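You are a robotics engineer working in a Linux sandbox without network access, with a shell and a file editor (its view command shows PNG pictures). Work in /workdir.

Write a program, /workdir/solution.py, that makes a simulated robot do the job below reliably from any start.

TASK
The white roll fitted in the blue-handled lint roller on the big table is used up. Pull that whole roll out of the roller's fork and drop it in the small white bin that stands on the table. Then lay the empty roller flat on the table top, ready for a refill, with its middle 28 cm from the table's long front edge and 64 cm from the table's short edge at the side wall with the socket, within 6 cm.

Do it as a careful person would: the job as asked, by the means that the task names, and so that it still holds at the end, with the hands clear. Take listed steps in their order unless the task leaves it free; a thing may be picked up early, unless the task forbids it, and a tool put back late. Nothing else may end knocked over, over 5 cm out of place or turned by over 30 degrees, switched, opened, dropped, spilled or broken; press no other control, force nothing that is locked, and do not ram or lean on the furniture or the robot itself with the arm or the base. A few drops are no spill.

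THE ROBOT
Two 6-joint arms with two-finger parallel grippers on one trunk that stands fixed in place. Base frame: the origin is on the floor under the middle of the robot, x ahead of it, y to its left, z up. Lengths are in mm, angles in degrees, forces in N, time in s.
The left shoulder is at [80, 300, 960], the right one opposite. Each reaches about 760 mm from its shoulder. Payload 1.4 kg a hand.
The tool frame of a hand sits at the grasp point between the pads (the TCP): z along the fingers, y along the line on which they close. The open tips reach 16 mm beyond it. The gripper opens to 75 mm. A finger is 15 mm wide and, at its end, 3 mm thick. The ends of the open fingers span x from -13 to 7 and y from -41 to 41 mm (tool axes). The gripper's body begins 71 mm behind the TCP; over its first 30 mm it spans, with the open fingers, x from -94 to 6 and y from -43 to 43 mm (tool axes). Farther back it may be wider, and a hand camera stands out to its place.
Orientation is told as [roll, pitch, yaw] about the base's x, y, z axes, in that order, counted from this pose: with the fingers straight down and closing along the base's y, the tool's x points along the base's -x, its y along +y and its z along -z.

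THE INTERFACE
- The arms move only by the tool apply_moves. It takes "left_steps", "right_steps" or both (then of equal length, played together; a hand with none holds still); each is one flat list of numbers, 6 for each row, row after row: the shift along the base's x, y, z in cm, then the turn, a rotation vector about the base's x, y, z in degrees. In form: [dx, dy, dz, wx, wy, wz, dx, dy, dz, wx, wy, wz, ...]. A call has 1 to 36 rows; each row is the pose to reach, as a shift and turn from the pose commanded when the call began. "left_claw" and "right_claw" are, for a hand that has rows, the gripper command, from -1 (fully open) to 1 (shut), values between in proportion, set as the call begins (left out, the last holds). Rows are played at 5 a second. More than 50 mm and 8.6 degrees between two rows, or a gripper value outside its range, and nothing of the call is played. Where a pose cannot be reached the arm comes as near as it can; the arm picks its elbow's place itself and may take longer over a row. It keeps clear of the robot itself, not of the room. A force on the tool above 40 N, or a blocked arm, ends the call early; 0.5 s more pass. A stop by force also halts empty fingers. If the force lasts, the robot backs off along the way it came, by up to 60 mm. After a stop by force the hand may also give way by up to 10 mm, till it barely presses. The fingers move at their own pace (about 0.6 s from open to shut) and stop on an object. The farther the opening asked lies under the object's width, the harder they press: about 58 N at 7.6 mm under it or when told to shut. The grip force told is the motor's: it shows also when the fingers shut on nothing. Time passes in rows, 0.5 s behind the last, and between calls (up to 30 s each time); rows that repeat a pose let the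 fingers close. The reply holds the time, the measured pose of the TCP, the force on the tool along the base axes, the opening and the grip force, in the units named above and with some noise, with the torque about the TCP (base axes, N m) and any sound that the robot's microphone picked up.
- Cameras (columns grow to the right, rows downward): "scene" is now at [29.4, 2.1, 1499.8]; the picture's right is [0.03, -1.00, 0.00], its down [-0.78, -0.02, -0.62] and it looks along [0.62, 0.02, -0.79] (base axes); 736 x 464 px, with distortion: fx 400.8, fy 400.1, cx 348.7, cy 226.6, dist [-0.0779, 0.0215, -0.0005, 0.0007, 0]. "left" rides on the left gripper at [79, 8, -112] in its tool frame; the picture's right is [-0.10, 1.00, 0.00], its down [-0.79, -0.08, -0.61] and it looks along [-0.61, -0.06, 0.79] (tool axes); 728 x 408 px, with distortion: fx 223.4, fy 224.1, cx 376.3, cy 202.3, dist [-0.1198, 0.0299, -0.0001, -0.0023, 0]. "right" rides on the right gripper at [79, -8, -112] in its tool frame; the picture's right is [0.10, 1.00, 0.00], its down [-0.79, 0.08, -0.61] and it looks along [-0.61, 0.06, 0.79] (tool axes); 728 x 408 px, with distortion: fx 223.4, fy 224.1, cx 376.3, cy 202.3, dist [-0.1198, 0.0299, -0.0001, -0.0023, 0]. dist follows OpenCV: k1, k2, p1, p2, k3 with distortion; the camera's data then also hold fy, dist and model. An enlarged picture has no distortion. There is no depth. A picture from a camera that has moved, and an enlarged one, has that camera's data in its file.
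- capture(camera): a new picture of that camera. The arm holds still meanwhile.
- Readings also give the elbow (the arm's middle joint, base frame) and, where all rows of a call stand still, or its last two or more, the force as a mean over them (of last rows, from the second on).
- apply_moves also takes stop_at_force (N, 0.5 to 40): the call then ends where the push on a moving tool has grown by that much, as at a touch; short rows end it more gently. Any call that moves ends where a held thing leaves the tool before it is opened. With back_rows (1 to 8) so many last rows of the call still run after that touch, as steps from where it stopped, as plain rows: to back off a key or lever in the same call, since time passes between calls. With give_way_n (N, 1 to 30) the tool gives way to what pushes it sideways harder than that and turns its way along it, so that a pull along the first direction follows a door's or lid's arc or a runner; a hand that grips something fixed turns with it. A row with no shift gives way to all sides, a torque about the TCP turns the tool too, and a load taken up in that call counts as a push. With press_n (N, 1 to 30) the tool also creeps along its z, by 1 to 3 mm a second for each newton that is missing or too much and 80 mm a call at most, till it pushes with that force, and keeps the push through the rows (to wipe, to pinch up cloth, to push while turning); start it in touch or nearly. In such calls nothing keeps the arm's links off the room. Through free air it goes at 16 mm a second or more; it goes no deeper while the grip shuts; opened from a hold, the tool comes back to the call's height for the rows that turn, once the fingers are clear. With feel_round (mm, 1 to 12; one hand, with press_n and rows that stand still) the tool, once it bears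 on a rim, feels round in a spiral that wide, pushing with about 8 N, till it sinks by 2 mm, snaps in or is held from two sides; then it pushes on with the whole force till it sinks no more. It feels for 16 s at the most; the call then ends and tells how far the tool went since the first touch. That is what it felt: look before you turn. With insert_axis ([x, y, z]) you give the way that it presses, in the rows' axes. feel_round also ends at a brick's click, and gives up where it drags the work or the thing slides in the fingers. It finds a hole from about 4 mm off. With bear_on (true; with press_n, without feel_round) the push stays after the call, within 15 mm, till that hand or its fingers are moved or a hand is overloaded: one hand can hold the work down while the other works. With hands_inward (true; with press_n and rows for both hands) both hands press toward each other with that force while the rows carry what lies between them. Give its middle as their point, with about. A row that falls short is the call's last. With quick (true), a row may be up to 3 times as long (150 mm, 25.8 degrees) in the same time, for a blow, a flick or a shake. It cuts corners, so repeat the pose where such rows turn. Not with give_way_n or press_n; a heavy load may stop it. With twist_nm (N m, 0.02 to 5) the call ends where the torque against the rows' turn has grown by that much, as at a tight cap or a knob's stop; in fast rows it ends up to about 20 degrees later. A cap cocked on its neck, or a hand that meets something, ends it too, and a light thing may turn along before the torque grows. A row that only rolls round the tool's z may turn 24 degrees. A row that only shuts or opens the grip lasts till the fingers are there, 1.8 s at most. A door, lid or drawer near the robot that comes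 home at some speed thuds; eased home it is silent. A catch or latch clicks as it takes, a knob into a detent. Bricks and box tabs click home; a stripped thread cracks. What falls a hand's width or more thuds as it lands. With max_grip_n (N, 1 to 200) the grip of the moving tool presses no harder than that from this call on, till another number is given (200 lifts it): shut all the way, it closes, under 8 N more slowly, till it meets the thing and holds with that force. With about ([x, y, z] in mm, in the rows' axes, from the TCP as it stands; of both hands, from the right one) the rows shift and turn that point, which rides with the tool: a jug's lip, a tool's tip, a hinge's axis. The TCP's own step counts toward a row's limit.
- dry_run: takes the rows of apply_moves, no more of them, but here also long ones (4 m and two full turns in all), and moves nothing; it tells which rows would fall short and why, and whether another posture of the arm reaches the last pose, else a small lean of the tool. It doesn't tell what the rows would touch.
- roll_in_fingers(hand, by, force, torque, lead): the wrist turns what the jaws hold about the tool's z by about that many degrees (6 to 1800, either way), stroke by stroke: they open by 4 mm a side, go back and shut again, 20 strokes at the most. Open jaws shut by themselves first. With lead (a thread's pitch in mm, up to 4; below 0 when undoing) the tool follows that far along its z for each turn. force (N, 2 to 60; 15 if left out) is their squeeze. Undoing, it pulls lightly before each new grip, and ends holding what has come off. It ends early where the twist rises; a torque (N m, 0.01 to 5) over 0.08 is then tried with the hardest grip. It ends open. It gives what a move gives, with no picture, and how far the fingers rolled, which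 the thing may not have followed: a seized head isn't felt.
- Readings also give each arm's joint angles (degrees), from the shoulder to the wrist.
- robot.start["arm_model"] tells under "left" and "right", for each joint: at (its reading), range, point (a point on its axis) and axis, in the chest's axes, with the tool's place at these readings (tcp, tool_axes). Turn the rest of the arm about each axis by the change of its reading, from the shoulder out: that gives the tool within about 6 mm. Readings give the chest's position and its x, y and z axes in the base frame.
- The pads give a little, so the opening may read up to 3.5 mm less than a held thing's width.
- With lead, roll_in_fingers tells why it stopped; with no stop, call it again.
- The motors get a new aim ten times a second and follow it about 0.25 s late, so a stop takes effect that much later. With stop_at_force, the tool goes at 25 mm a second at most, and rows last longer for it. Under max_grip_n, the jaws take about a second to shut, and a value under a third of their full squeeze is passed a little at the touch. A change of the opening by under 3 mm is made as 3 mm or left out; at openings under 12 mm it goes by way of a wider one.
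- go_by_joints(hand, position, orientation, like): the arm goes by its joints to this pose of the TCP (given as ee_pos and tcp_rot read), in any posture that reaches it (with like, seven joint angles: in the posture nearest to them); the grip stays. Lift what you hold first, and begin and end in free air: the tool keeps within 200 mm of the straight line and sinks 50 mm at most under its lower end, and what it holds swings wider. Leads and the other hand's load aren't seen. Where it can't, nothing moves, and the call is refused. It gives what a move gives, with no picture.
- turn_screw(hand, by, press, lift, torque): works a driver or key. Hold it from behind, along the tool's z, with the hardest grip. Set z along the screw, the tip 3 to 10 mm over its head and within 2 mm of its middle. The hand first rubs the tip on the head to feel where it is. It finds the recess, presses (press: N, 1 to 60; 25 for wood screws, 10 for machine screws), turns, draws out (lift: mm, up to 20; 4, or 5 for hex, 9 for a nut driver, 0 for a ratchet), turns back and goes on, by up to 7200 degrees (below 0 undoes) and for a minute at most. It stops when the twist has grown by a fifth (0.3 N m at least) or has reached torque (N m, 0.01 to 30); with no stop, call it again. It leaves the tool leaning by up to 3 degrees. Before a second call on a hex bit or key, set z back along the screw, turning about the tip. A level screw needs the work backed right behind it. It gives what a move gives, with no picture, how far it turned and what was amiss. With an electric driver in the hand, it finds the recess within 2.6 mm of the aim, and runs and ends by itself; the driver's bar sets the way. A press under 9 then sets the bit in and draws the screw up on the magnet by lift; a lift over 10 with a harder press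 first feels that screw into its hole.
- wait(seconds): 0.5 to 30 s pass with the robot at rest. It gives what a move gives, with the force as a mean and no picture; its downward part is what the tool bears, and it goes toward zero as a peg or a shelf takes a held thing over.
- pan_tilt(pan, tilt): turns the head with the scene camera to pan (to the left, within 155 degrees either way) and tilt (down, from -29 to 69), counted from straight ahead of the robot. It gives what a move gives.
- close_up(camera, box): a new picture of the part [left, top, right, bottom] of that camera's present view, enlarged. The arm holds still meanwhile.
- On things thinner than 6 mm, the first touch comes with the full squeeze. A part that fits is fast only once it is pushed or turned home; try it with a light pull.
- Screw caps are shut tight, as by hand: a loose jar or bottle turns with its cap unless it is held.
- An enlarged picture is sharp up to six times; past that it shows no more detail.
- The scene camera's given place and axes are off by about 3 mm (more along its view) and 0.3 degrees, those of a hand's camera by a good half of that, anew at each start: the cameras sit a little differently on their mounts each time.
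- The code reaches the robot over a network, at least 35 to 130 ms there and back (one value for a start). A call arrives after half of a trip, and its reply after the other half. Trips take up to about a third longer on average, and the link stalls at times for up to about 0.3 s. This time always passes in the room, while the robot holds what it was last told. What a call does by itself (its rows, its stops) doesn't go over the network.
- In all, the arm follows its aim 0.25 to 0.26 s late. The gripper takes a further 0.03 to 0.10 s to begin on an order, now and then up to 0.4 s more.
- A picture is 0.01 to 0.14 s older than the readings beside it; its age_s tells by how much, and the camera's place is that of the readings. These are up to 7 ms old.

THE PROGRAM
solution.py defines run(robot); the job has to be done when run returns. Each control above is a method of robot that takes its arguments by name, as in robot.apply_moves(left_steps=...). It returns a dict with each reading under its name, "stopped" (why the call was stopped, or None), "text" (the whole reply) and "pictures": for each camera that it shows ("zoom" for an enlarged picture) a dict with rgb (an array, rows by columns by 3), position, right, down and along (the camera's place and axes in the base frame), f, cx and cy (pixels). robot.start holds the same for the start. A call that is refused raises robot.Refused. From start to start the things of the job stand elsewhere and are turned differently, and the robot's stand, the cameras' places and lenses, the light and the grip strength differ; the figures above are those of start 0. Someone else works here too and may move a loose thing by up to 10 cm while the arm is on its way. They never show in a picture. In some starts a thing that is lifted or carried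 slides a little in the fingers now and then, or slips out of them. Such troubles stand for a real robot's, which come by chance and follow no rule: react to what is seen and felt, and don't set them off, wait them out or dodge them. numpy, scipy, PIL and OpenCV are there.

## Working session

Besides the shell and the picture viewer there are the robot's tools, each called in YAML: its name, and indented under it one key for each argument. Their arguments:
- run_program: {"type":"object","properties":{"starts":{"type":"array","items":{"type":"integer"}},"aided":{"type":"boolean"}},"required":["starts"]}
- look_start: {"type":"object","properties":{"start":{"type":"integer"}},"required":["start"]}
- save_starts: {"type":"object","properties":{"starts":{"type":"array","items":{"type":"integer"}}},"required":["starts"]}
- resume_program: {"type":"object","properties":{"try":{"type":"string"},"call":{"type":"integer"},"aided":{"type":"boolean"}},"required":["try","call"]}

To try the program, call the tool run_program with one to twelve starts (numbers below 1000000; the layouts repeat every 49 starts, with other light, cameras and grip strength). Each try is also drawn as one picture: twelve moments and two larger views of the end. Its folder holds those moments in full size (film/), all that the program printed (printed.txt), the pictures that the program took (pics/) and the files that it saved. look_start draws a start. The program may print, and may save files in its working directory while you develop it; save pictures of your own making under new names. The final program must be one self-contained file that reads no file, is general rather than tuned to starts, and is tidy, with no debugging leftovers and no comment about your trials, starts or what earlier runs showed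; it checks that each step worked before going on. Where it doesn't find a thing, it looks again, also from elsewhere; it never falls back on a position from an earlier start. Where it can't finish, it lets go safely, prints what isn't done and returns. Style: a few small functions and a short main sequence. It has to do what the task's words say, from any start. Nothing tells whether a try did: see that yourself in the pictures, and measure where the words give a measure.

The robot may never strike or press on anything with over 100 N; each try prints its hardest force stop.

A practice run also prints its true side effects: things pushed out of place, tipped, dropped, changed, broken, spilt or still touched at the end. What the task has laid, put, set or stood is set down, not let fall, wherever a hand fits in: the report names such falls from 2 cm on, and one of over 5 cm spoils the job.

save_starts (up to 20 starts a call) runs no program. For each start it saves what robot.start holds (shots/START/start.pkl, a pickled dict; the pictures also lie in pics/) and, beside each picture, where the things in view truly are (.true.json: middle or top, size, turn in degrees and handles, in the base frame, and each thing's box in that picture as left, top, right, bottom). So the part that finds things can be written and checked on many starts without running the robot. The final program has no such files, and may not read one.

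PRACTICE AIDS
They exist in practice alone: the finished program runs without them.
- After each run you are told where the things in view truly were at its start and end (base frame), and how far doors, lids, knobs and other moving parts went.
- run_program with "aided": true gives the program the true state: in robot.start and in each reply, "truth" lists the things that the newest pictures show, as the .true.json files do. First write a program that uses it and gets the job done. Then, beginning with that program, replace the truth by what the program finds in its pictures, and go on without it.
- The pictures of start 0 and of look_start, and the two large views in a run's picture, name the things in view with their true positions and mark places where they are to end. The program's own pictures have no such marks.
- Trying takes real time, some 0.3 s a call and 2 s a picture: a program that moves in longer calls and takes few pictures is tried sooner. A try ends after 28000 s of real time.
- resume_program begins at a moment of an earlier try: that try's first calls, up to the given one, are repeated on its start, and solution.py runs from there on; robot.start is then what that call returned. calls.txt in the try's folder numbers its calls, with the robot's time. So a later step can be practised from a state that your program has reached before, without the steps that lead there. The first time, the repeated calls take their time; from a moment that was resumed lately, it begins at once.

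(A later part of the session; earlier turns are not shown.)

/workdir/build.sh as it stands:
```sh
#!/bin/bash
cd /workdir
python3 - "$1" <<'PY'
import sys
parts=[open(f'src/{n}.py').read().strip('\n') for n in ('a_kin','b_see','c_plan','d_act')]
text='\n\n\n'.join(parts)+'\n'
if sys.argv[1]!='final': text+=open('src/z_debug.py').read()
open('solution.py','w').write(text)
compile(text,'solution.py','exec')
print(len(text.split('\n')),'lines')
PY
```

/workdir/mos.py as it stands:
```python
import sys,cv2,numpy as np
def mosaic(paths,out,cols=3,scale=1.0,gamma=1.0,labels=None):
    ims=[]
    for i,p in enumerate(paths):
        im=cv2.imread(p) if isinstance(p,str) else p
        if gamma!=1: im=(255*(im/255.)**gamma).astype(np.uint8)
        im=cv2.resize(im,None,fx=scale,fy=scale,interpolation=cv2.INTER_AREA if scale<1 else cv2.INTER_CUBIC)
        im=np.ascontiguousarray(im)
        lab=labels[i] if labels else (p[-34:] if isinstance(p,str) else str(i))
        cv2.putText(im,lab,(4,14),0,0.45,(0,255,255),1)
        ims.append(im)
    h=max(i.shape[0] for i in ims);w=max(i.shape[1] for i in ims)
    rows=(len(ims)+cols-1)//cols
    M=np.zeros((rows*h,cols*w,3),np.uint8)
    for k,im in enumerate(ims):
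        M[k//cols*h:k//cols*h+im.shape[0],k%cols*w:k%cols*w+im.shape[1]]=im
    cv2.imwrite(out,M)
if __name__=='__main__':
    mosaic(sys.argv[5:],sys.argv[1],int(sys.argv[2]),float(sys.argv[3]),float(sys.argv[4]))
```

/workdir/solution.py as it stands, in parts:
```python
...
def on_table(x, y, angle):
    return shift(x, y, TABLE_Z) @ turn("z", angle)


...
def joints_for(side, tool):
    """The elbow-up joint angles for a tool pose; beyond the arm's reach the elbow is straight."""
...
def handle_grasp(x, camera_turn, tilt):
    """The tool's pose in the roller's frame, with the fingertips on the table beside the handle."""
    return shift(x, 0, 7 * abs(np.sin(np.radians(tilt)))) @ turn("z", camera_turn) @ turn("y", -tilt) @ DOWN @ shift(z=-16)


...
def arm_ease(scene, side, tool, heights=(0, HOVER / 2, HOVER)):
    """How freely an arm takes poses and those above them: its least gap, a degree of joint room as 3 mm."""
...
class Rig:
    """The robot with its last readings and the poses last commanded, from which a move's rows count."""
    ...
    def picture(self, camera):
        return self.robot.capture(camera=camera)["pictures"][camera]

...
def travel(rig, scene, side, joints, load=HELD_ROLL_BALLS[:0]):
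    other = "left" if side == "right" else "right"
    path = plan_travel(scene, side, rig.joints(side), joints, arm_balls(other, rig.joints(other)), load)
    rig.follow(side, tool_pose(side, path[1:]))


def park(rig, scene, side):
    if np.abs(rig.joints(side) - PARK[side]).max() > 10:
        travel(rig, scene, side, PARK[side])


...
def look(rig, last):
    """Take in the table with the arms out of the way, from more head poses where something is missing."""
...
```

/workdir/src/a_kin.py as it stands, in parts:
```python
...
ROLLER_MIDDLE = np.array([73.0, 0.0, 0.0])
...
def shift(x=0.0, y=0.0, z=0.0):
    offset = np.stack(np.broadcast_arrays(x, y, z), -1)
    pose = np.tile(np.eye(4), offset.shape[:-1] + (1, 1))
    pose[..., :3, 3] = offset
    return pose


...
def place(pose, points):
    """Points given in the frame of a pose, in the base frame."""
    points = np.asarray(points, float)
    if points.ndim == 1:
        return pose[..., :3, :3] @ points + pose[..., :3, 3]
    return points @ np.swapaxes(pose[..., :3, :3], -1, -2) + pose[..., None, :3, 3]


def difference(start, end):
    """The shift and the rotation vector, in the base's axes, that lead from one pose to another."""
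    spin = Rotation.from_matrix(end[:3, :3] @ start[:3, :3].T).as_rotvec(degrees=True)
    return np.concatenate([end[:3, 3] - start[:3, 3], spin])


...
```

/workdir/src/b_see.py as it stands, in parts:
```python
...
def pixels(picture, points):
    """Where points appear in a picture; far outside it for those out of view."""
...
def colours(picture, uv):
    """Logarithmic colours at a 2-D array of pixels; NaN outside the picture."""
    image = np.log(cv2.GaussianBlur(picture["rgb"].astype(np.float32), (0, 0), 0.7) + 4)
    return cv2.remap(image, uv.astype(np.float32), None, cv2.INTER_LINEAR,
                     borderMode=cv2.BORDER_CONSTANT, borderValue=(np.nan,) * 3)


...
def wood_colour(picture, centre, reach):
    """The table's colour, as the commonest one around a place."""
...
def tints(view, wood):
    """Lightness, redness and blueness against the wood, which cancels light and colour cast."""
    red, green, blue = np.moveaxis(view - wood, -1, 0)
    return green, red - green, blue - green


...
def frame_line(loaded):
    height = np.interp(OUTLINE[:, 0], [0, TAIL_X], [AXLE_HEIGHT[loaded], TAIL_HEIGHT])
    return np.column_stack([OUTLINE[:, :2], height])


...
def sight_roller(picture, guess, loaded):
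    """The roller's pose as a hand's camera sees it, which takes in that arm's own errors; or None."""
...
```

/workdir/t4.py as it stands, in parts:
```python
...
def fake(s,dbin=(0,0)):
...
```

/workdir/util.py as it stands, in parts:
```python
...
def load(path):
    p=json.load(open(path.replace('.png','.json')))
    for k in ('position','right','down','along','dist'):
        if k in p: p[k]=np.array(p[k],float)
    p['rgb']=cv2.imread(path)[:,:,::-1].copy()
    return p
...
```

```bash
cd /workdir && cut -c1-210 runs/012_start0/log.txt | head -130; ls runs/012_start0/pics | grep png | tr '\n' ' '
```

```text
>> look []
  #1 3.8 l 16 [-97.  235.4  53.6   3.6 -10.   44.8] -> [298.9 538.  939.9] [ 0.3 -9.4 45.1] F [3.3 4.  0.6] gap 75.0  
  #2 7.6 r 16 [ -99.5 -235.7   58.5   -3.6   -9.4  -45. ] -> [ 300.2 -540.1  940.4] [ -0.4  -9.6 -44.6] F [ 4.  -3.   0.8] gap 75.0  
  #3 8.9 pan_tilt {'pan': -8, 'tilt': 53}
      T blue lint roller [562.0, 169.0, 774.0] 60.0 0
      T table bin [547.0, -147.0, 820.0] 25.0 0
      T blue roller drum [497.0, 206.0, 779.0] None None
  #4 -1.0 capture {'camera': 'scene'}
      T blue lint roller [562.0, 169.0, 774.0] 60.0 0
      T table bin [547.0, -147.0, 820.0] 25.0 0
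      T blue roller drum [497.0, 206.0, 779.0] None None
<< find_corner [ 794.7 -551.5  760.     0.     0.   -44.7] 0.1s
<< find_bin [ 562. -148.] 0.1s
<< spot_roller [518.8 206.5 760.    0.    0.  -30. ] 1.1s
  #5 -1.0 close_up {'camera': 'scene', 'box': [147, 182, 323, 293]}
      T blue lint roller [562.0, 169.0, 774.0] 60.0 0
      T blue roller's fitted roll [497.0, 206.0, 779.0] 60.0 0
      T table bin [547.0, -147.0, 820.0] 25.0 0
      T blue roller drum [497.0, 206.0, 779.0] None None
<< holds_roll True 0.0s
<< look Scene(rol [516.3 205.5 760.    0.    0.  -29.5] loaded True mid [579.9 169.5] bin [ 562. -148.] goal [536.6  97.7]) 1.5s
<< plan_to_work_place Carry(left grasp [ 58.    0.   17.4 180.   30.  180. ] to mid [445. 180.] hd 70 n 17) 0.2s
>> carry []
>> grip_handle ['left']
>> approach ['left']
  #6 15.0 l 18 [ 188.  -133.9  -44.5    3.1   -9.9  -39. ] -> [485.1 405.8 900.7] [ -1.4 -20.    6.8] F [-3.   0.3  0.3] gap 75.0  
  #7 18.8 l 16 [  80.2 -227.8  -41.4   -0.7  -10.1  -35. ] -> [564.3 179.3 860.8] [ -0.2 -30.  -29. ] F [-3.   0.6 -0.2] gap 75.0  
  #8 20.6 l 5 [0. 0. 0. 0. 0. 0.] -> [564.4 179.1 860.3] [ -0.1 -29.9 -29.1] F [-5.5  0.8  0.5] gap 40.0  
  #9 -1.0 capture {'camera': 'left'}
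      T blue lint roller [562.0, 169.0, 774.0] 60.0 0
      T blue roller's fitted roll [497.0, 206.0, 779.0] 60.0 0
      T table bin [547.0, -147.0, 820.0] 25.0 0
      T blue roller drum [497.0, 206.0, 779.0] None None
<< sight_roller [494.3 199.5 760.   -3.3   1.5 -28. ] 0.0s
  #10 21.7 l 2 [-18.   -6.2 -44.5  -2.1   2.8   1.2] -> [551.8 173.8 819.5] [ -3.  -29.2 -26.8] F [4.  0.5 1.2] gap 40.0  
  #11 22.5 l 1 [-4.3 -0.7 -2.9 -0.2  0.8  0.2] -> [548.9 172.5 817.5] [ -3.3 -28.8 -26.5] F [ 3.5 -1.1  0.7] gap 40.0  
  #12 23.2 l 1 [-2.   0.3 -1.3 -0.1  0.4  0.1] -> [547.6 172.1 816.6] [ -3.5 -28.6 -26.3] F [1.8 0.9 1.8] gap 40.0  
  #13 -1.0 capture {'camera': 'left'}
      T blue lint roller [562.0, 169.0, 774.0] 60.0 0
      T blue roller's fitted roll [497.0, 206.0, 779.0] 60.0 0
      T table bin [547.0, -147.0, 820.0] 25.0 0
      T blue roller drum [497.0, 206.0, 779.0] None None
<< sight_roller [487.4 204.8 767.5  -3.4   3.3 -28.2] 0.0s
  #14 24.1 l 1 [ -7.8   5.7 -21.1   0.6   1.9  -0.1] -> [536.2 174.2 793.4] [ -4.6 -26.1 -26.1] F [ 5.1 -0.7  0.1] gap 40.0  
  #15 24.9 l 1 [ 2.9  2.9  1.7  0.3 -0.6  0.1] -> [537.4 176.9 793.2] [ -4.3 -26.1 -26.2] F [0.7 0.3 0.2] gap 40.0  
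  #16 25.7 l 1 [ 1.9  0.7  1.8  0.1 -0.6  0.1] -> [540.2 177.3 793.8] [ -4.2 -26.8 -26. ] F [ 1.2 -0.1  1.1] gap 40.0  
<< approach [487.4 204.8 767.5  -3.4   3.3 -28.2] 0.2s
  #17 26.5 l 1 [ 0.  0. -4.  0.  0.  0.] -> [541.  177.  792.8] [ -4.1 -27.1 -26.1] F [-4.5  0.6  3. ] gap 40.0  
  #18 27.3 l 1 [ 0.  0. -4.  0.  0.  0.] -> [542.2 176.9 790.1] [ -4.  -27.3 -26.1] F [ 0.7 -0.5  2.2] gap 40.0  
  #19 28.1 l 1 [ 0.  0. -4.  0.  0.  0.] -> [542.  177.  786.1] [ -4.  -27.2 -26.1] F [ 0.4 -0.5  2.1] gap 40.0  
  #20 28.9 l 1 [ 0.  0. -4.  0.  0.  0.] -> [541.8 177.  782.7] [ -4.  -27.3 -26.1] F [-1.1 -0.3  1.8] gap 40.0  
  #21 29.7 l 1 [ 0.  0. -4.  0.  0.  0.] -> [542.  177.2 778.9] [ -4.  -27.3 -26.1] F [0.4 0.8 2.7] gap 40.0  
  #22 30.6 l 1 [ 0.  0. -4.  0.  0.  0.] -> [543.1 176.2 775.1] [ -3.7 -27.5 -26.4] F [-6.1  0.4  2.4] gap 40.0  
  #23 31.4 l 1 [ 0.  0. -4.  0.  0.  0.] -> [544.2 176.9 772.8] [ -3.7 -27.7 -26.4] F [ 2.1 -0.9  1.8] gap 40.0  
  #24 32.2 l 1 [ 0.  0. -4.  0.  0.  0.] -> [544.2 176.7 772.3] [ -3.7 -27.7 -26.4] F [-3.   0.6  5. ] gap 40.0  
  #25 33.0 l 1 [ 0.  0. -4.  0.  0.  0.] -> [544.2 176.8 772.3] [ -3.7 -27.7 -26.4] F [-2.4  0.3  5.8] gap 40.0  
  #26 33.8 l 1 [ 0.  0. 10.  0.  0.  0.] -> [544.2 176.8 772.7] [ -3.7 -27.7 -26.4] F [ 1.  -0.5  3.1] gap 40.0  
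<< touch_down -9.2 0.0s
  #27 35.6 l 5 [0. 0. 0. 0. 0. 0.] -> [545.6 177.9 772.4] [ -3.5 -28.1 -26.4] F [0.5 0.  2. ] gap 17.7  
<< grip_handle [487.4 204.8 767.5  -3.4   3.3 -28.2] 0.2s
  #28 39.8 l 18 [-97.  -34.8  37.5   1.1  -1.5  99.3] -> [441.1 146.8 802.9] [ -3.3 -27.9  73. ] F [-6.8  4.6  0.1] gap 17.5  
  #29 40.5 l 1 [  1.3  -2.  -16.5   0.1  -0.2   0. ] -> [441.1 145.  796.3] [ -3.  -28.   72.6] F [-3.9  3.   4.2] gap 17.5  
  #30 41.3 l 1 [ 1.  -0.1 -7.9 -0.  -0.4  0.2] -> [441.6 144.6 792.8] [ -3.  -28.   72.6] F [-0.2  0.4  5.8] gap 17.5  
  #31 42.1 l 1 [ 0.6  0.2 -5.1 -0.  -0.4  0.2] -> [441.6 143.6 789.9] [ -3.3 -28.   72.6] F [-1.4  1.6  8.1] gap 17.3  
  #32 42.9 l 1 [ 0.6  1.  -2.8  0.  -0.2  0.3] -> [441.7 143.9 786.4] [ -3.5 -27.9  73. ] F [-5.6  3.3  7.2] gap 17.3  
  #33 43.7 l 1 [ 0.  0. -4.  0.  0.  0.] -> [442.2 143.8 783.3] [ -3.6 -27.9  73.1] F [-3.6  1.4  7.4] gap 17.3  
  #34 44.5 l 1 [ 0.  0. -4.  0.  0.  0.] -> [442.1 143.4 780.5] [ -3.5 -28.   73.2] F [-4.8  2.6  8.1] gap 17.2  
  #35 45.3 l 1 [ 0.  0. -4.  0.  0.  0.] -> [442.2 143.7 779.5] [ -3.5 -28.   73.2] F [-4.2  1.9 10.4] gap 17.2  
  #36 46.1 l 1 [ 0.  0. -4.  0.  0.  0.] -> [442.3 143.7 779.3] [ -3.5 -28.1  73.2] F [-6.7  3.6 12.9] gap 17.2  
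  #37 47.0 l 1 [ 0.  0. 10.  0.  0.  0.] -> [442.3 143.5 779.8] [ -3.6 -28.2  73.2] F [-0.7  0.2  7.3] gap 17.2  
<< touch_down 6.9 0.0s
>> let_go ['left']
  #38 48.8 l 5 [0. 0. 0. 0. 0. 0.] -> [445.7 143.1 777.3] [ -4.8 -28.2  73.9] F [-2.6  2.   5.6] gap 36.4  
  #39 50.2 l 4 [ 0.  0. 80.  0.  0.  0.] -> [443.2 145.  837.6] [ -3.5 -28.4  73.6] F [-0.2  0.5 -3.2] gap 36.2  
<< let_go None 0.0s
<< carry None 0.3s
>> look []
  #40 54.4 l 18 [ -9.5 177.2  36.6  -7.6  13.9  -8.7] -> [437.6 321.5 877.9] [  6.5 -16.3  61.4] F [ 7.4 -0.9  0.5] gap 36.2  
  #41 58.6 l 18 [-78.  156.   43.2  -7.8   1.2 -11.4] -> [359.9 477.  921. ] [ 3.3 -9.  51.1] F [3.4 2.  0.4] gap 36.2  
  #42 61.0 l 9 [-59.9  61.5  19.4  -1.1  -2.6  -6.3] -> [300.2 539.6 940.7] [ 0.4 -9.9 44.9] F [ 1.8  1.6 -0.4] gap 36.2  
  #43 62.0 pan_tilt {'pan': -8, 'tilt': 53}
      T blue lint roller [445.0, 150.0, 774.0] 159.0 0
      T blue roller's fitted roll [418.0, 82.0, 780.0] 159.0 0
      T table bin [547.0, -147.0, 820.0] 25.0 0
  #44 -1.0 capture {'camera': 'scene'}
      T blue lint roller [445.0, 150.0, 774.0] 159.0 0
      T blue roller's fitted roll [418.0, 82.0, 780.0] 159.0 0
      T table bin [547.0, -147.0, 820.0] 25.0 0
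<< find_bin [ 562. -148.] 0.0s
<< spot_roller [437.   89.4 760.    0.    0.   70. ] 0.9s
  #45 -1.0 close_up {'camera': 'scene', 'box': [145, 223, 334, 343]}
      T blue lint roller [445.0, 150.0, 774.0] 159.0 0
      T blue roller's fitted roll [418.0, 82.0, 780.0] 159.0 0
      T table bin [547.0, -147.0, 820.0] 25.0 0
<< holds_roll True 0.0s
<< look Scene(rol [433.1  87.  760.   -0.    0.   69. ] loaded True mid [459.3 155.1] bin [ 562. -148.] goal [536.6  97.7]) 1.2s
>> pull_roll []
>> grip_handle ['left']
>> approach ['left']
  #46 67.6 l 18 [ 101.1 -107.7  -32.8   -7.8   -3.1  -62.9] -> [398.1 433.1 911.4] [ -7.7 -10.9 -16.3] F [-6.7 -2.8 -1.7] gap 36.2  
  #47 71.8 l 18 [  60.7 -162.2  -35.3  -11.5  -10.2  -59.3] -> [459.5 271.1 877.6] [ -8.3 -25.5 -75.9] F [-5.8 -0.2  0.3] gap 36.2  
  #48 74.3 l 10 [   0.4 -109.7  -17.9   -9.8   -6.9  -30.5] -> [460.5 161.6 859.9] [   0.1  -34.5 -110.8] F [-2.7  1.1  1.5] gap 36.2  
  #49 75.9 l 5 [0. 0. 0. 0. 0. 0.] -> [460.9 161.4 859.9] [   0.3  -34.5 -111. ] F [-1.2  0.4  0.8] gap 40.1  
  #50 -1.0 capture {'camera': 'left'}
      T blue lint roller [445.0, 150.0, 774.0] 159.0 0
      T blue roller's fitted roll [418.0, 82.0, 780.0] 159.0 0
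      T table bin [547.0, -147.0, 820.0] 25.0 0
      T blue roller drum [418.0, 82.0, 780.0] None None
<< sight_roller [407.2  82.5 755.4   4.3  -3.3  69.8] 0.0s
  #51 77.2 l 3 [-26.2  -7.9 -43.    4.2   3.3   0.8] -> [436.5 150.6 820.1] [  -4.5  -32.4 -107.8] F [-2.3  1.8  2.1] gap 40.1  
  #52 78.0 l 1 [-1.5  2.3 -2.6  0.7  0.2  0.2] -> [435.4 153.  816.9] [  -5.   -32.  -107.4] F [-4.4  1.5  1.4] gap 40.1  
  #53 -1.0 capture {'camera': 'left'}
      T blue lint roller [445.0, 150.0, 774.0] 159.0 0
      T blue roller's fitted roll [418.0, 82.0, 780.0] 159.0 0
      T table bin [547.0, -147.0, 820.0] 25.0 0
      T blue roller drum [418.0, 82.0, 780.0] None None
<< sight_roller [410.1  84.1 754.4   4.6  -2.4  70.4] 0.0s
  #54 79.1 l 2 [  1.7   2.6 -28.2  -0.3   0.5   0.6] -> [437.5 153.7 788.7] [  -5.4  -32.  -106.8] F [-1.3  0.2  1.1] gap 40.1  
  #55 79.9 l 1 [-0.3  1.5 -0.  -0.4  0.1  0.2] -> [436.6 155.9 787.8] [  -5.6  -32.  -106.5] F [-1.8 -0.4  1.3] gap 40.1  
<< approach [410.1  84.1 754.4   4.6  -2.4  70.4] 0.1s
  #56 80.7 l 1 [ 0.  0. -4.  0.  0.  0.] -> [436.8 156.  784.1] [  -5.6  -32.  -106.4] F [-2.4 -0.2  2.6] gap 40.1  
  #57 81.5 l 1 [ 0.  0. -4.  0.  0.  0.] -> [437.  155.6 781.3] [  -5.6  -32.  -106.5] F [ 0.5 -0.4  1.9] gap 40.1  
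  #58 82.3 l 1 [ 0.  0. -4.  0.  0.  0.] -> [436.6 155.9 777. ] [  -5.7  -32.  -106.4] F [ 1.5 -0.6  1.1] gap 40.1  
  #59 83.0 l 1 [ 0.  0. -4.  0.  0.  0.] -> [436.8 155.7 776.8] [  -5.6  -32.  -106.4] F [-1.2 -0.3  3.6] gap 40.1  
  #60 83.8 l 1 [ 0.  0. -4.  0.  0.  0.] -> [436.9 155.7 776.6] [  -5.6  -32.  -106.4] F [-1.   0.7  4.3] gap 40.1  
  #61 84.6 l 1 [ 0.  0. 10.  0.  0.  0.] -> [436.4 155.8 777.1] [  -5.7  -32.1 -106.4] F [ 1.4 -0.9  0.6] gap 40.1  
<< touch_down 1.9 0.0s
  #62 86.4 l 5 [0. 0. 0. 0. 0. 0.] -> [437.9 156.  776.6] [  -5.4  -32.  -106.4] F [ 1.8 -1.   0.2] gap 17.7  
<< grip_handle [410.1  84.1 754.4   4.6  -2.4  70.4] 0.1s
  #63 87.8 l 4 [ -6.    9.1 -22.    3.4   0.8  -0.8] -> [438.4 156.6 775.7] [  -5.2  -31.7 -106.5] F [-0.3 -0.3 11. ] gap 17.7  
000_left.png 000_right.png 000_scene.png 005_scene.png 006_zoom.png 012_left.png 016_left.png 053_scene.png 054_zoom.png 061_left.png 064_left.png 083_right.png 
```

```bash
cd /workdir && cat > ov.py <<'EOF'
import sys
from util import load
exec(''.join(open(f'src/{n}.py').read() for n in ('a_kin','b_see','c_plan')))
from mos import mosaic
np.set_printoptions(precision=1,suppress=True,linewidth=200)
def P(v):
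    p=shift(*v[:3]); p[:3,:3]=Rotation.from_euler('xyz',v[3:],degrees=True).as_matrix(); return p
def pz(p): return None if p is None else np.concatenate([p[:3,3],Rotation.from_matrix(p[:3,:3]).as_euler('xyz',degrees=True)])
def draw(p,pose,loaded=True,S=2,box=None,g=0.6):
    im=(255*(p['rgb'][:,:,::-1]/255.)**g).astype(np.uint8); im=cv2.resize(im,None,fx=S,fy=S,interpolation=cv2.INTER_CUBIC)
    if pose is not None:
        for u in pixels(p,place(pose,frame_line(loaded))): cv2.circle(im,tuple(np.rint((u+.5)*S-.5).astype(int)),2,(0,255,255),-1)
        if loaded:
            for y in (-50,50):
                a=np.radians(np.arange(0,360,15)); 
                for u in pixels(p,place(pose,np.stack([19*np.cos(a),0*a+y,19+19*np.sin(a)],1))): cv2.circle(im,tuple(np.rint((u+.5)*S-.5).astype(int)),1,(0,0,255),-1)
    if box: im=im[box[1]*S:box[3]*S,box[0]*S:box[2]*S]
    return im
EOF
python3 - <<'EOF'
exec(open('ov.py').read())
d='runs/012_start0/pics/'
L=[('012_left',[494.3,199.5,760,-3.3,1.5,-28]),('016_left',[487.4,204.8,767.5,-3.4,3.3,-28.2]),('061_left',[407.2,82.5,755.4,4.3,-3.3,69.8]),('064_left',[410.1,84.1,754.4,4.6,-2.4,70.4]),('083_right',[433.1,87,760,0,0,69])]
mosaic([draw(load(d+n+'.png'),P(v),box=(220,100,530,400)) for n,v in L],'v/a.png',3)
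EOF
```

```text
(no output)
```

View /workdir/v/a.png

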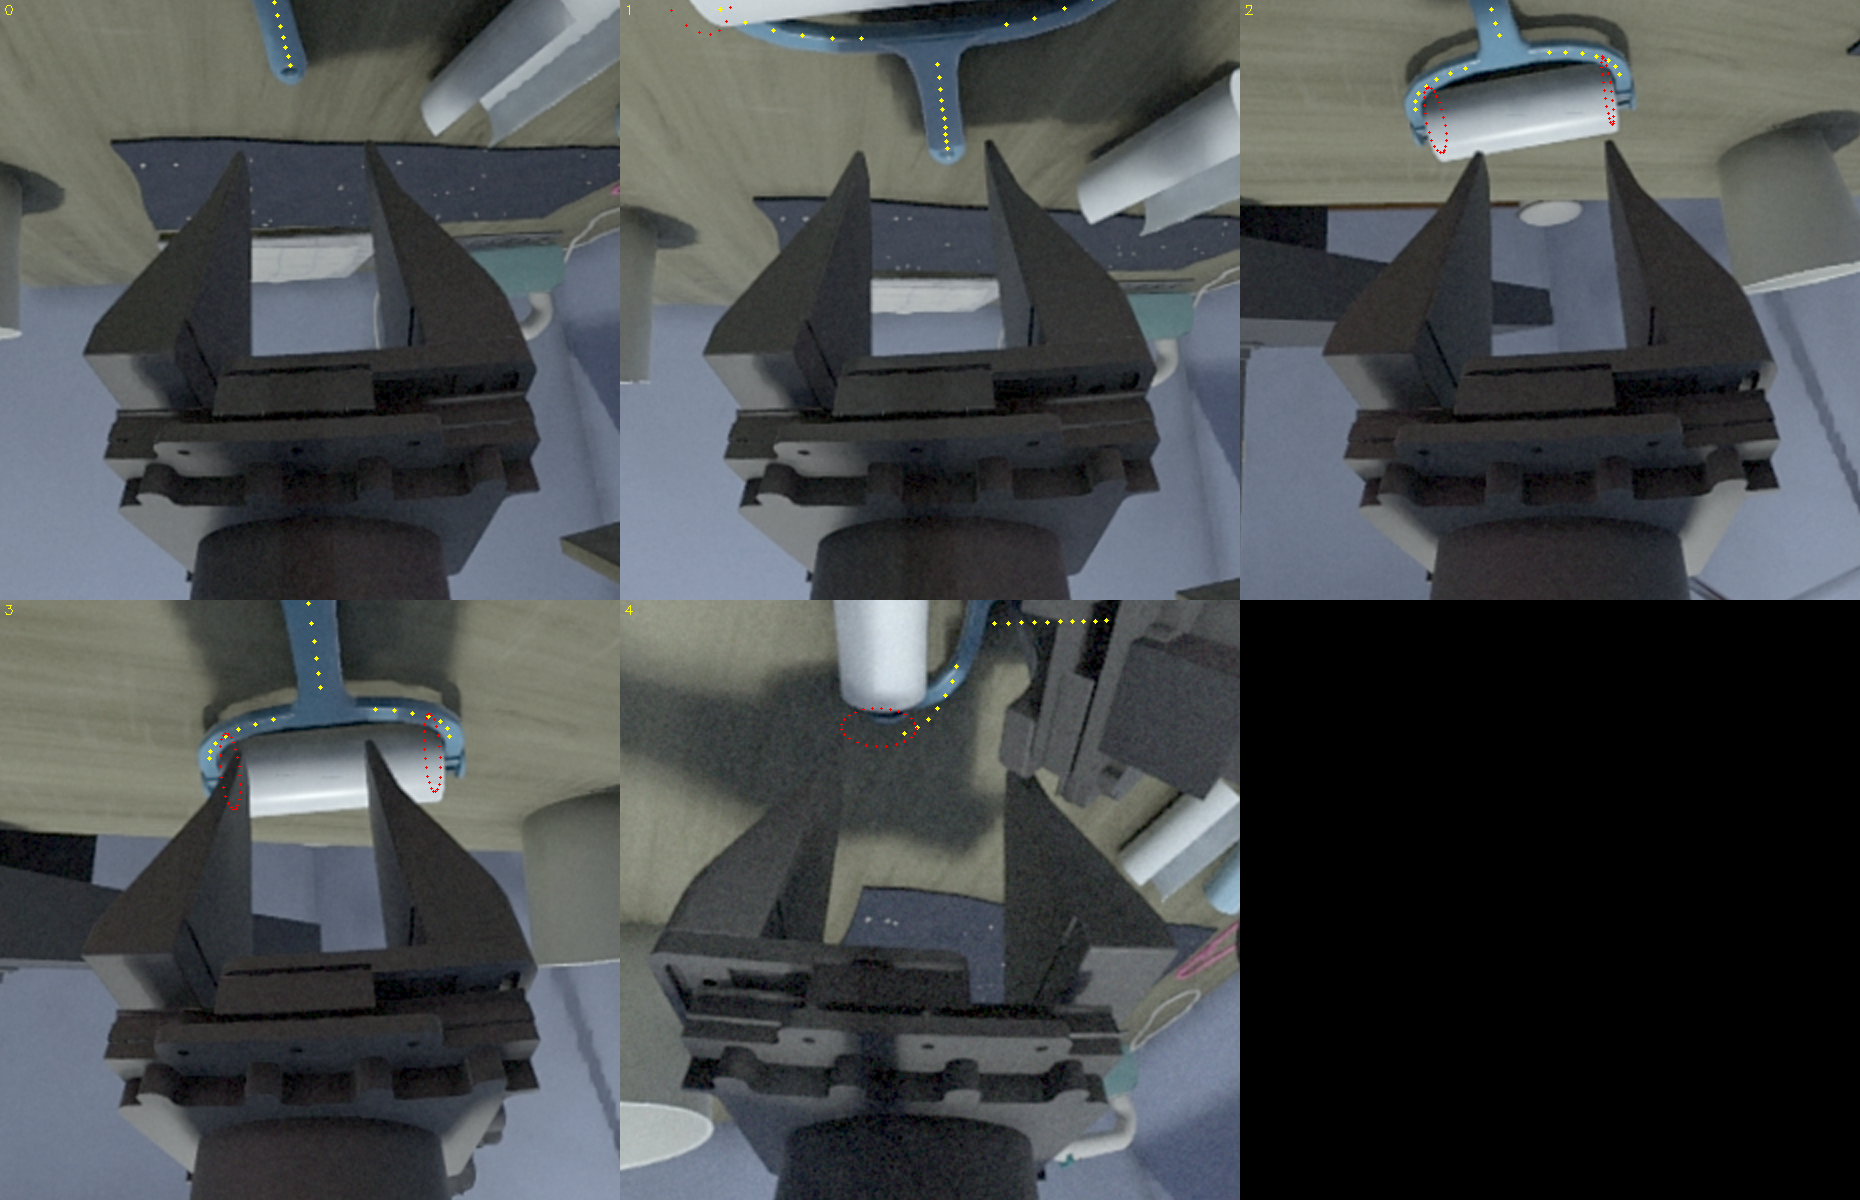

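```bash
cd /workdir && python3 - <<'EOF'
exec(open('ov.py').read())
d='runs/012_start0/pics/'
L=[('012_left',[494.3,199.5,760,-3.3,1.5,-28]),('016_left',[487.4,204.8,767.5,-3.4,3.3,-28.2]),('061_left',[407.2,82.5,755.4,4.3,-3.3,69.8]),('064_left',[410.1,84.1,754.4,4.6,-2.4,70.4]),('083_right',[433.1,87,760,0,0,69])]
mosaic([draw(load(d+n+'.png'),P(v),box=(250,0,500,215)) for n,v in L],'v/a.png',3)
EOF
```

```text
(no output)
```

View /workdir/v/a.png

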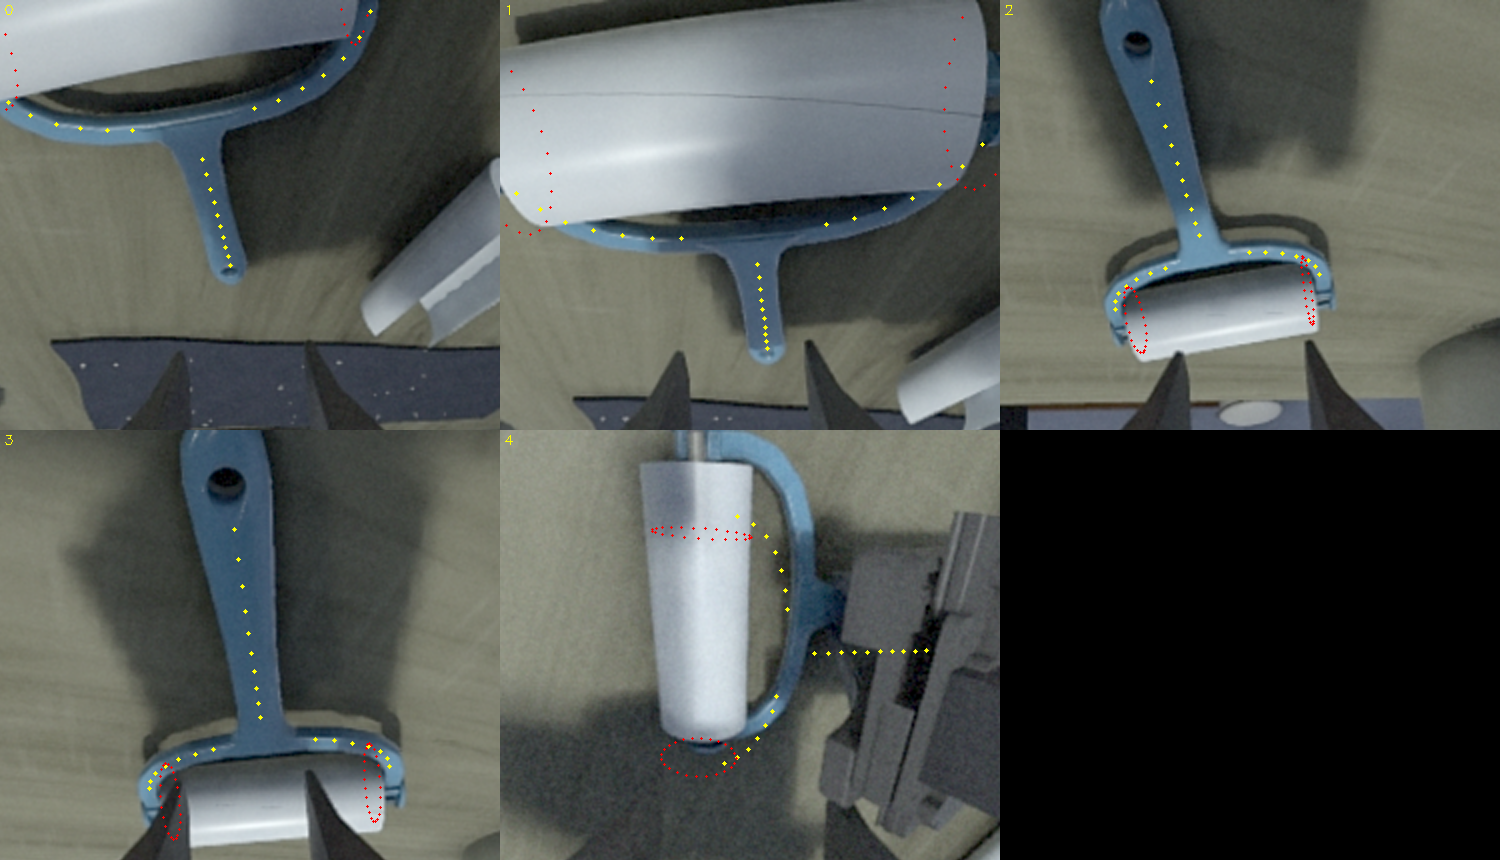

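```bash
cd /workdir && cat > exp_cal.py <<'EOF'

def run(robot):
    import pickle
    rig = Rig(robot)
    scene = look(rig, None)
    t = {x["name"]: x for x in rig.state["truth"]}
    d = np.array(t["blue roller drum"]["centre"]); h = np.array(t["blue lint roller"]["centre"]) - d
    R = on_table(d[0], d[1], np.degrees(np.arctan2(h[1], h[0])))
    pickle.dump(R, open("R.pkl", "wb"))
    for side in ("left", "right"):
        for tilt, x, z in ((0, 66, 60), (35, 66, 35), (-25, 66, 70)):
            for ct in (-135, -90, -45, 0, 45, 90, 135, 180):
                g = shift(z=z) @ R @ handle_grasp(x, ct, tilt)
                if arm_ease(scene, side, g, [0]) > 12 and (side == "left" or ct % 90 == 0):
                    travel(rig, scene, side, joints_for(side, g))
                    rig.picture(side)
        park(rig, scene, side)
EOF
./build.sh final && cat exp_cal.py >> solution.py && python3 - <<'EOF'
import sys; sys.argv=['x']
exec(open('/workdir/t4.py').read().split("if __name__")[0])
for s in range(49):
    sc=fake(s); n=0
    for side in ('left','right'):
        for tilt, x, z in ((0, 66, 60), (35, 66, 35), (-25, 66, 70)):
            for ct in (-135, -90, -45, 0, 45, 90, 135, 180):
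                n+=arm_ease(sc, side, shift(z=z) @ sc.roller.pose @ handle_grasp(x, ct, tilt), [0]) > 12 and (side == "left" or ct % 90 == 0)
    print((s,int(n)),end=' ')
EOF
```

```text
759 lines
(0, 7) (1, 15) (2, 12) (3, 17) (4, 4) (5, 20) (6, 13) (7, 14) (8, 19) (9, 15) (10, 20) (11, 15) (12, 16) (13, 20) (14, 17) (15, 14) (16, 22) (17, 14) (18, 16) (19, 12) (20, 15) (21, 21) (22, 8) (23, 17) (24, 16) (25, 17) (26, 15) (27, 16) (28, 13) (29, 13) (30, 14) (31, 14) (32, 16) (33, 22) (34, 19) (35, 4) (36, 14) (37, 2) (38, 8) (39, 18) (40, 15) (41, 20) (42, 17) (43, 19) (44, 15) (45, 21) (46, 18) (47, 14) (48, 12) 
```

run_program:
  starts: [16]
  aided: true

```text
start 16: the program crashed; ended at 10 s after 5 calls; force stops 0; side effects: none; picture: runs/013_start16/film.png
truly, at the start (base frame, mm): blue lint roller middle [333.0, 43.0, 774.0], turned -32.0 degrees; blue roller's fitted roll middle [372.0, 105.0, 779.0], turned -32.0 degrees; table bin middle [508.0, -170.0, 820.0], turned -35.0 degrees; clothes care table top [547.0, 300.0, 760.0], turned -45.0 degrees; blue roller drum middle [372.0, 105.0, 779.0], turned to 0.0 degrees (shut 0.0, open 360.0); blue roller's outer sheet middle [679.0, 170.0, 780.0], its own corners [[664.0, 218.0, 807.0], [717.0, 136.0, 807.0], [687.0, 116.0, 802.0], [634.0, 199.0, 802.0]], 48% lying open; polo shirt middle [394.0, 649.0, 762.0], its own corners (two of the hem, then the upper outer ends) [[6.0, 613.0, 762.0], [358.0, 260.0, 762.0], [774.0, 487.0, 761.0], [233.0, 1029.0, 761.0]], the middle of its top edge [615.0, 870.0, 762.0], 100% lying open; wrapped refill drum middle [788.0, 258.0, 779.0], turned to 0.0 degrees (shut 0.0, open 360.0); refill wrapper middle [788.0, 258.0, 780.0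], its own corners [[745.0, 281.0, 799.0], [830.0, 232.0, 799.0], [829.0, 230.0, 799.0], [744.0, 279.0, 799.0]], 37% lying open; top care table drawer middle [750.0, -278.0, 618.0], slid to 0.0 (shut 0.0, open 359.0)
truly, at the end (base frame, mm): blue lint roller middle [333.0, 43.0, 774.0], turned -32.0 degrees; blue roller's fitted roll middle [372.0, 105.0, 779.0], turned -32.0 degrees; table bin middle [508.0, -170.0, 820.0], turned -35.0 degrees; clothes care table top [547.0, 300.0, 760.0], turned -45.0 degrees; polo shirt middle [394.0, 649.0, 762.0], its own corners (two of the hem, then the upper outer ends) [[6.0, 613.0, 762.0], [358.0, 260.0, 762.0], [774.0, 487.0, 761.0], [233.0, 1029.0, 761.0]], the middle of its top edge [615.0, 870.0, 762.0], 100% lying open
truly, parts that move: blue roller drum turns from 0 (shut) to 360 (open) degrees: 0 at the start, 0 to 0 on the way, 0 at the end; wrapped refill drum turns from 0 (shut) to 360 (open) degrees: 0 at the start, 0 to 0 on the way, 0 at the end; top care table drawer slides from 0 (shut) to 359 (open) mm: 0 at the start, 0 to 0 on the way, 0 at the end
Traceback (most recent call last):
  File "solution.py", line 765, in run
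    d = np.array(t["blue roller drum"]["centre"]); h = np.array(t["blue lint roller"]["centre"]) - d
                 ~^^^^^^^^^^^^^^^^^^^^
KeyError: 'blue roller drum'
```

```bash
cd /workdir && sed -i 's/t = {x\["name"\]: x for x in rig.state\["truth"\]}/t = {x["name"]: x for x in robot.start["truth"]}/' exp_cal.py && ./build.sh final && cat exp_cal.py >> solution.py
```

```text
759 lines
```

run_program:
  starts: [16]
  aided: true

```text
start 16: the program ran to its end; ended at 207 s after 85 calls; force stops 0; side effects: none; picture: runs/014_start16/film.png
truly, at the start (base frame, mm): blue lint roller middle [333.0, 43.0, 774.0], turned -32.0 degrees; blue roller's fitted roll middle [372.0, 105.0, 779.0], turned -32.0 degrees; table bin middle [508.0, -170.0, 820.0], turned -35.0 degrees; clothes care table top [547.0, 300.0, 760.0], turned -45.0 degrees; blue roller drum middle [372.0, 105.0, 779.0], turned to 0.0 degrees (shut 0.0, open 360.0); blue roller's outer sheet middle [679.0, 170.0, 780.0], its own corners [[664.0, 218.0, 807.0], [717.0, 136.0, 807.0], [687.0, 116.0, 802.0], [634.0, 199.0, 802.0]], 48% lying open; polo shirt middle [394.0, 649.0, 762.0], its own corners (two of the hem, then the upper outer ends) [[6.0, 613.0, 762.0], [358.0, 260.0, 762.0], [774.0, 487.0, 761.0], [233.0, 1029.0, 761.0]], the middle of its top edge [615.0, 870.0, 762.0], 100% lying open; wrapped refill drum middle [788.0, 258.0, 779.0], turned to 0.0 degrees (shut 0.0, open 360.0); refill wrapper middle [788.0, 258.0, 780.0], its own corners [[745.0, 281.0, 799.0], [830.0, 232.0, 799.0], [829.0, 230.0, 799.0], [744.0, 279.0, 799.0]], 37% lying open; top care table drawer middle [750.0, -278.0, 618.0], slid to 0.0 (shut 0.0, open 359.0)
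truly, at the end (base frame, mm): blue lint roller middle [333.0, 43.0, 774.0], turned -32.0 degrees; blue roller's fitted roll middle [372.0, 105.0, 779.0], turned -32.0 degrees; table bin middle [508.0, -170.0, 820.0], turned -35.0 degrees; clothes care table top [547.0, 300.0, 760.0], turned -45.0 degrees; polo shirt middle [394.0, 649.0, 762.0], its own corners (two of the hem, then the upper outer ends) [[6.0, 613.0, 762.0], [358.0, 260.0, 762.0], [774.0, 487.0, 761.0], [233.0, 1029.0, 761.0]], the middle of its top edge [615.0, 870.0, 762.0], 100% lying open; dusting cloth middle [-31.0, 715.0, 763.0], its own corners [[-146.0, 707.0, 763.0], [-26.0, 604.0, 764.0], [78.0, 722.0, 763.0], [-41.0, 824.0, 764.0]], 100% lying open
truly, parts that move: blue roller drum turns from 0 (shut) to 360 (open) degrees: 0 at the start, 0 to 0 on the way, 0 at the end; wrapped refill drum turns from 0 (shut) to 360 (open) degrees: 0 at the start, 0 to 0 on the way, 0 at the end; top care table drawer slides from 0 (shut) to 359 (open) mm: 0 at the start, 0 to 0 on the way, 0 at the end; fabric spray pump slides from 0 (shut) to 5 (open) mm: -0 at the start, -0 to -0 on the way, -0 at the end
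```

```bash
cd /workdir && python3 - <<'EOF'
exec(open('ov.py').read())
import glob,pickle
d='runs/014_start16/'; R=pickle.load(open(d+'R.pkl','rb'))
ims=[];lab=[]
for f in sorted(glob.glob(d+'pics/*_left.png')+glob.glob(d+'pics/*_right.png')):
    if '/000_' in f: continue
    p=load(f); s=sight_roller(p,R,True)
    print(f[-13:],None if s is None else difference(R,s))
    ims.append(draw(p,s if s is not None else R,S=2,box=(240,0,510,200))); lab.append(f[-13:]+(' NONE' if s is None else ''))
mosaic(ims,'v/a.png',5,0.7,labels=lab)
EOF
```

```text
/012_left.png [ -2.1 -18.2  -1.8   0.1  -2.7  -2.3]
/014_left.png [  0.2 -12.5  -1.9  -1.9   0.5  -1.7]
/017_left.png [ 0.9 -9.4 -0.3 -0.3  0.3 -2.2]
/019_left.png [-3.1 -8.6  2.  -3.1  1.9 -2.8]
/022_left.png [  1.4  -3.5 -13.6  -4.5  -2.8  -2.3]
/027_left.png None
/031_left.png [  1.8 -14.3   0.1  -6.   -3.7  -2.1]
/035_left.png [-5.6 -7.8  3.5 -6.1  0.3 -7.1]
/039_left.png [-0.9 -9.4 -2.  -0.9  0.9 -3.4]
/043_left.png [-9.6 -5.3 -0.7  4.1 -0.8 -1.5]
/050_left.png [ -6.5 -16.8   0.8   0.6  -2.4  -2.3]
/054_left.png [ -5.6 -11.9  -5.6   0.9  -1.4  -1.3]
/059_left.png [-2.5 -7.4 -1.6 -0.8 -1.6 -1.1]
/063_left.png [ -2.3  -5.3 -10.5   0.    1.3  -1. ]
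074_right.png [-4.1  3.   1.2  4.5  0.1 -2.2]
078_right.png [ 3.9  1.1  1.3  1.1 -0.9 -1.6]
082_right.png None
086_right.png [-15.    5.1  -5.8   1.3   2.2  -0.5]
091_right.png [11.7  1.  -0.4 -0.4 -2.8 -3.1]
096_right.png [-0.2  6.7  5.   2.3  0.7 -1.3]
101_right.png [-5.3  2.3  3.1  1.8  2.5 -1. ]
106_right.png [-1.5 -2.2 -2.3  0.2  0.5 -1.7]
```

View /workdir/v/a.png

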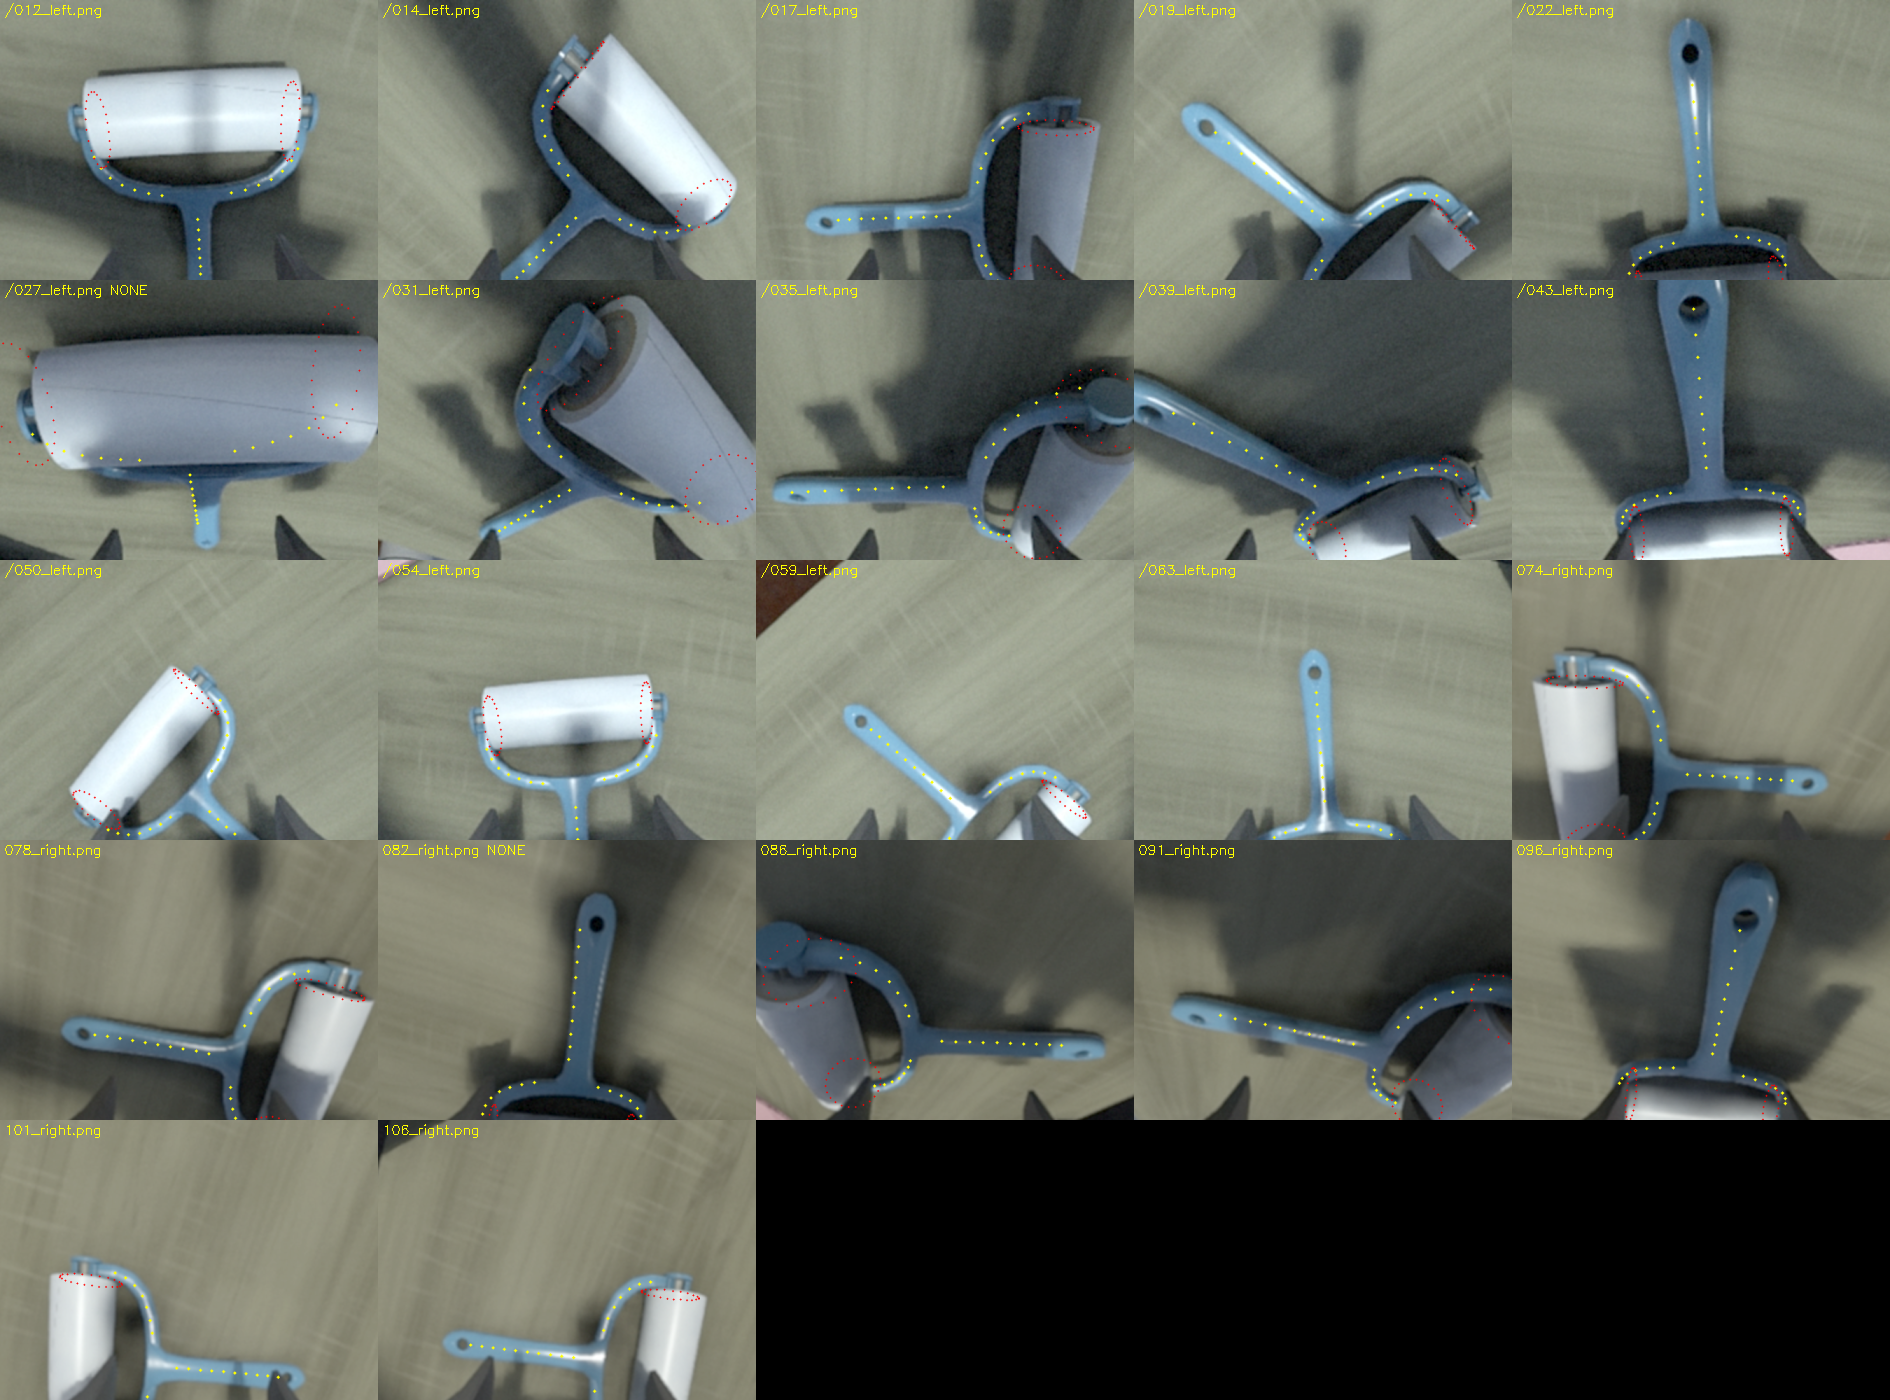

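```bash
cd /workdir && python3 - <<'EOF'
exec(open('ov.py').read())
import glob,pickle
d='runs/014_start16/'; R=pickle.load(open(d+'R.pkl','rb'))
ims=[]
for f in [d+'pics/082_right.png',d+'pics/086_right.png',d+'pics/043_left.png',d+'pics/019_left.png','runs/012_start0/pics/083_right.png','runs/012_start0/pics/016_left.png']:
    p=load(f); c=place(R,ROLLER_MIDDLE) if '014' in f else np.array([450,150.]); wood=wood_colour(p,c,110)
    uv=np.dstack(np.meshgrid(np.arange(240,510,.5),np.arange(0,230,.5)))
    v=colours(p,uv); l,r,b=tints(v,wood); print(np.exp(wood)-4)
    ims+= [cv2.applyColorMap((np.clip(x,0,1)*255).astype(np.uint8),cv2.COLORMAP_JET) for x in (-r/0.6,b/0.6)]
mosaic(ims,'v/a.png',4,0.7)
EOF
```

```text
[84.  82.9 63.3]
[75.6 74.9 57. ]
[55.7 60.1 52.2]
[104.7 110.8  91. ]
[42.2 45.2 44.9]
[81.5 83.1 66.3]
```

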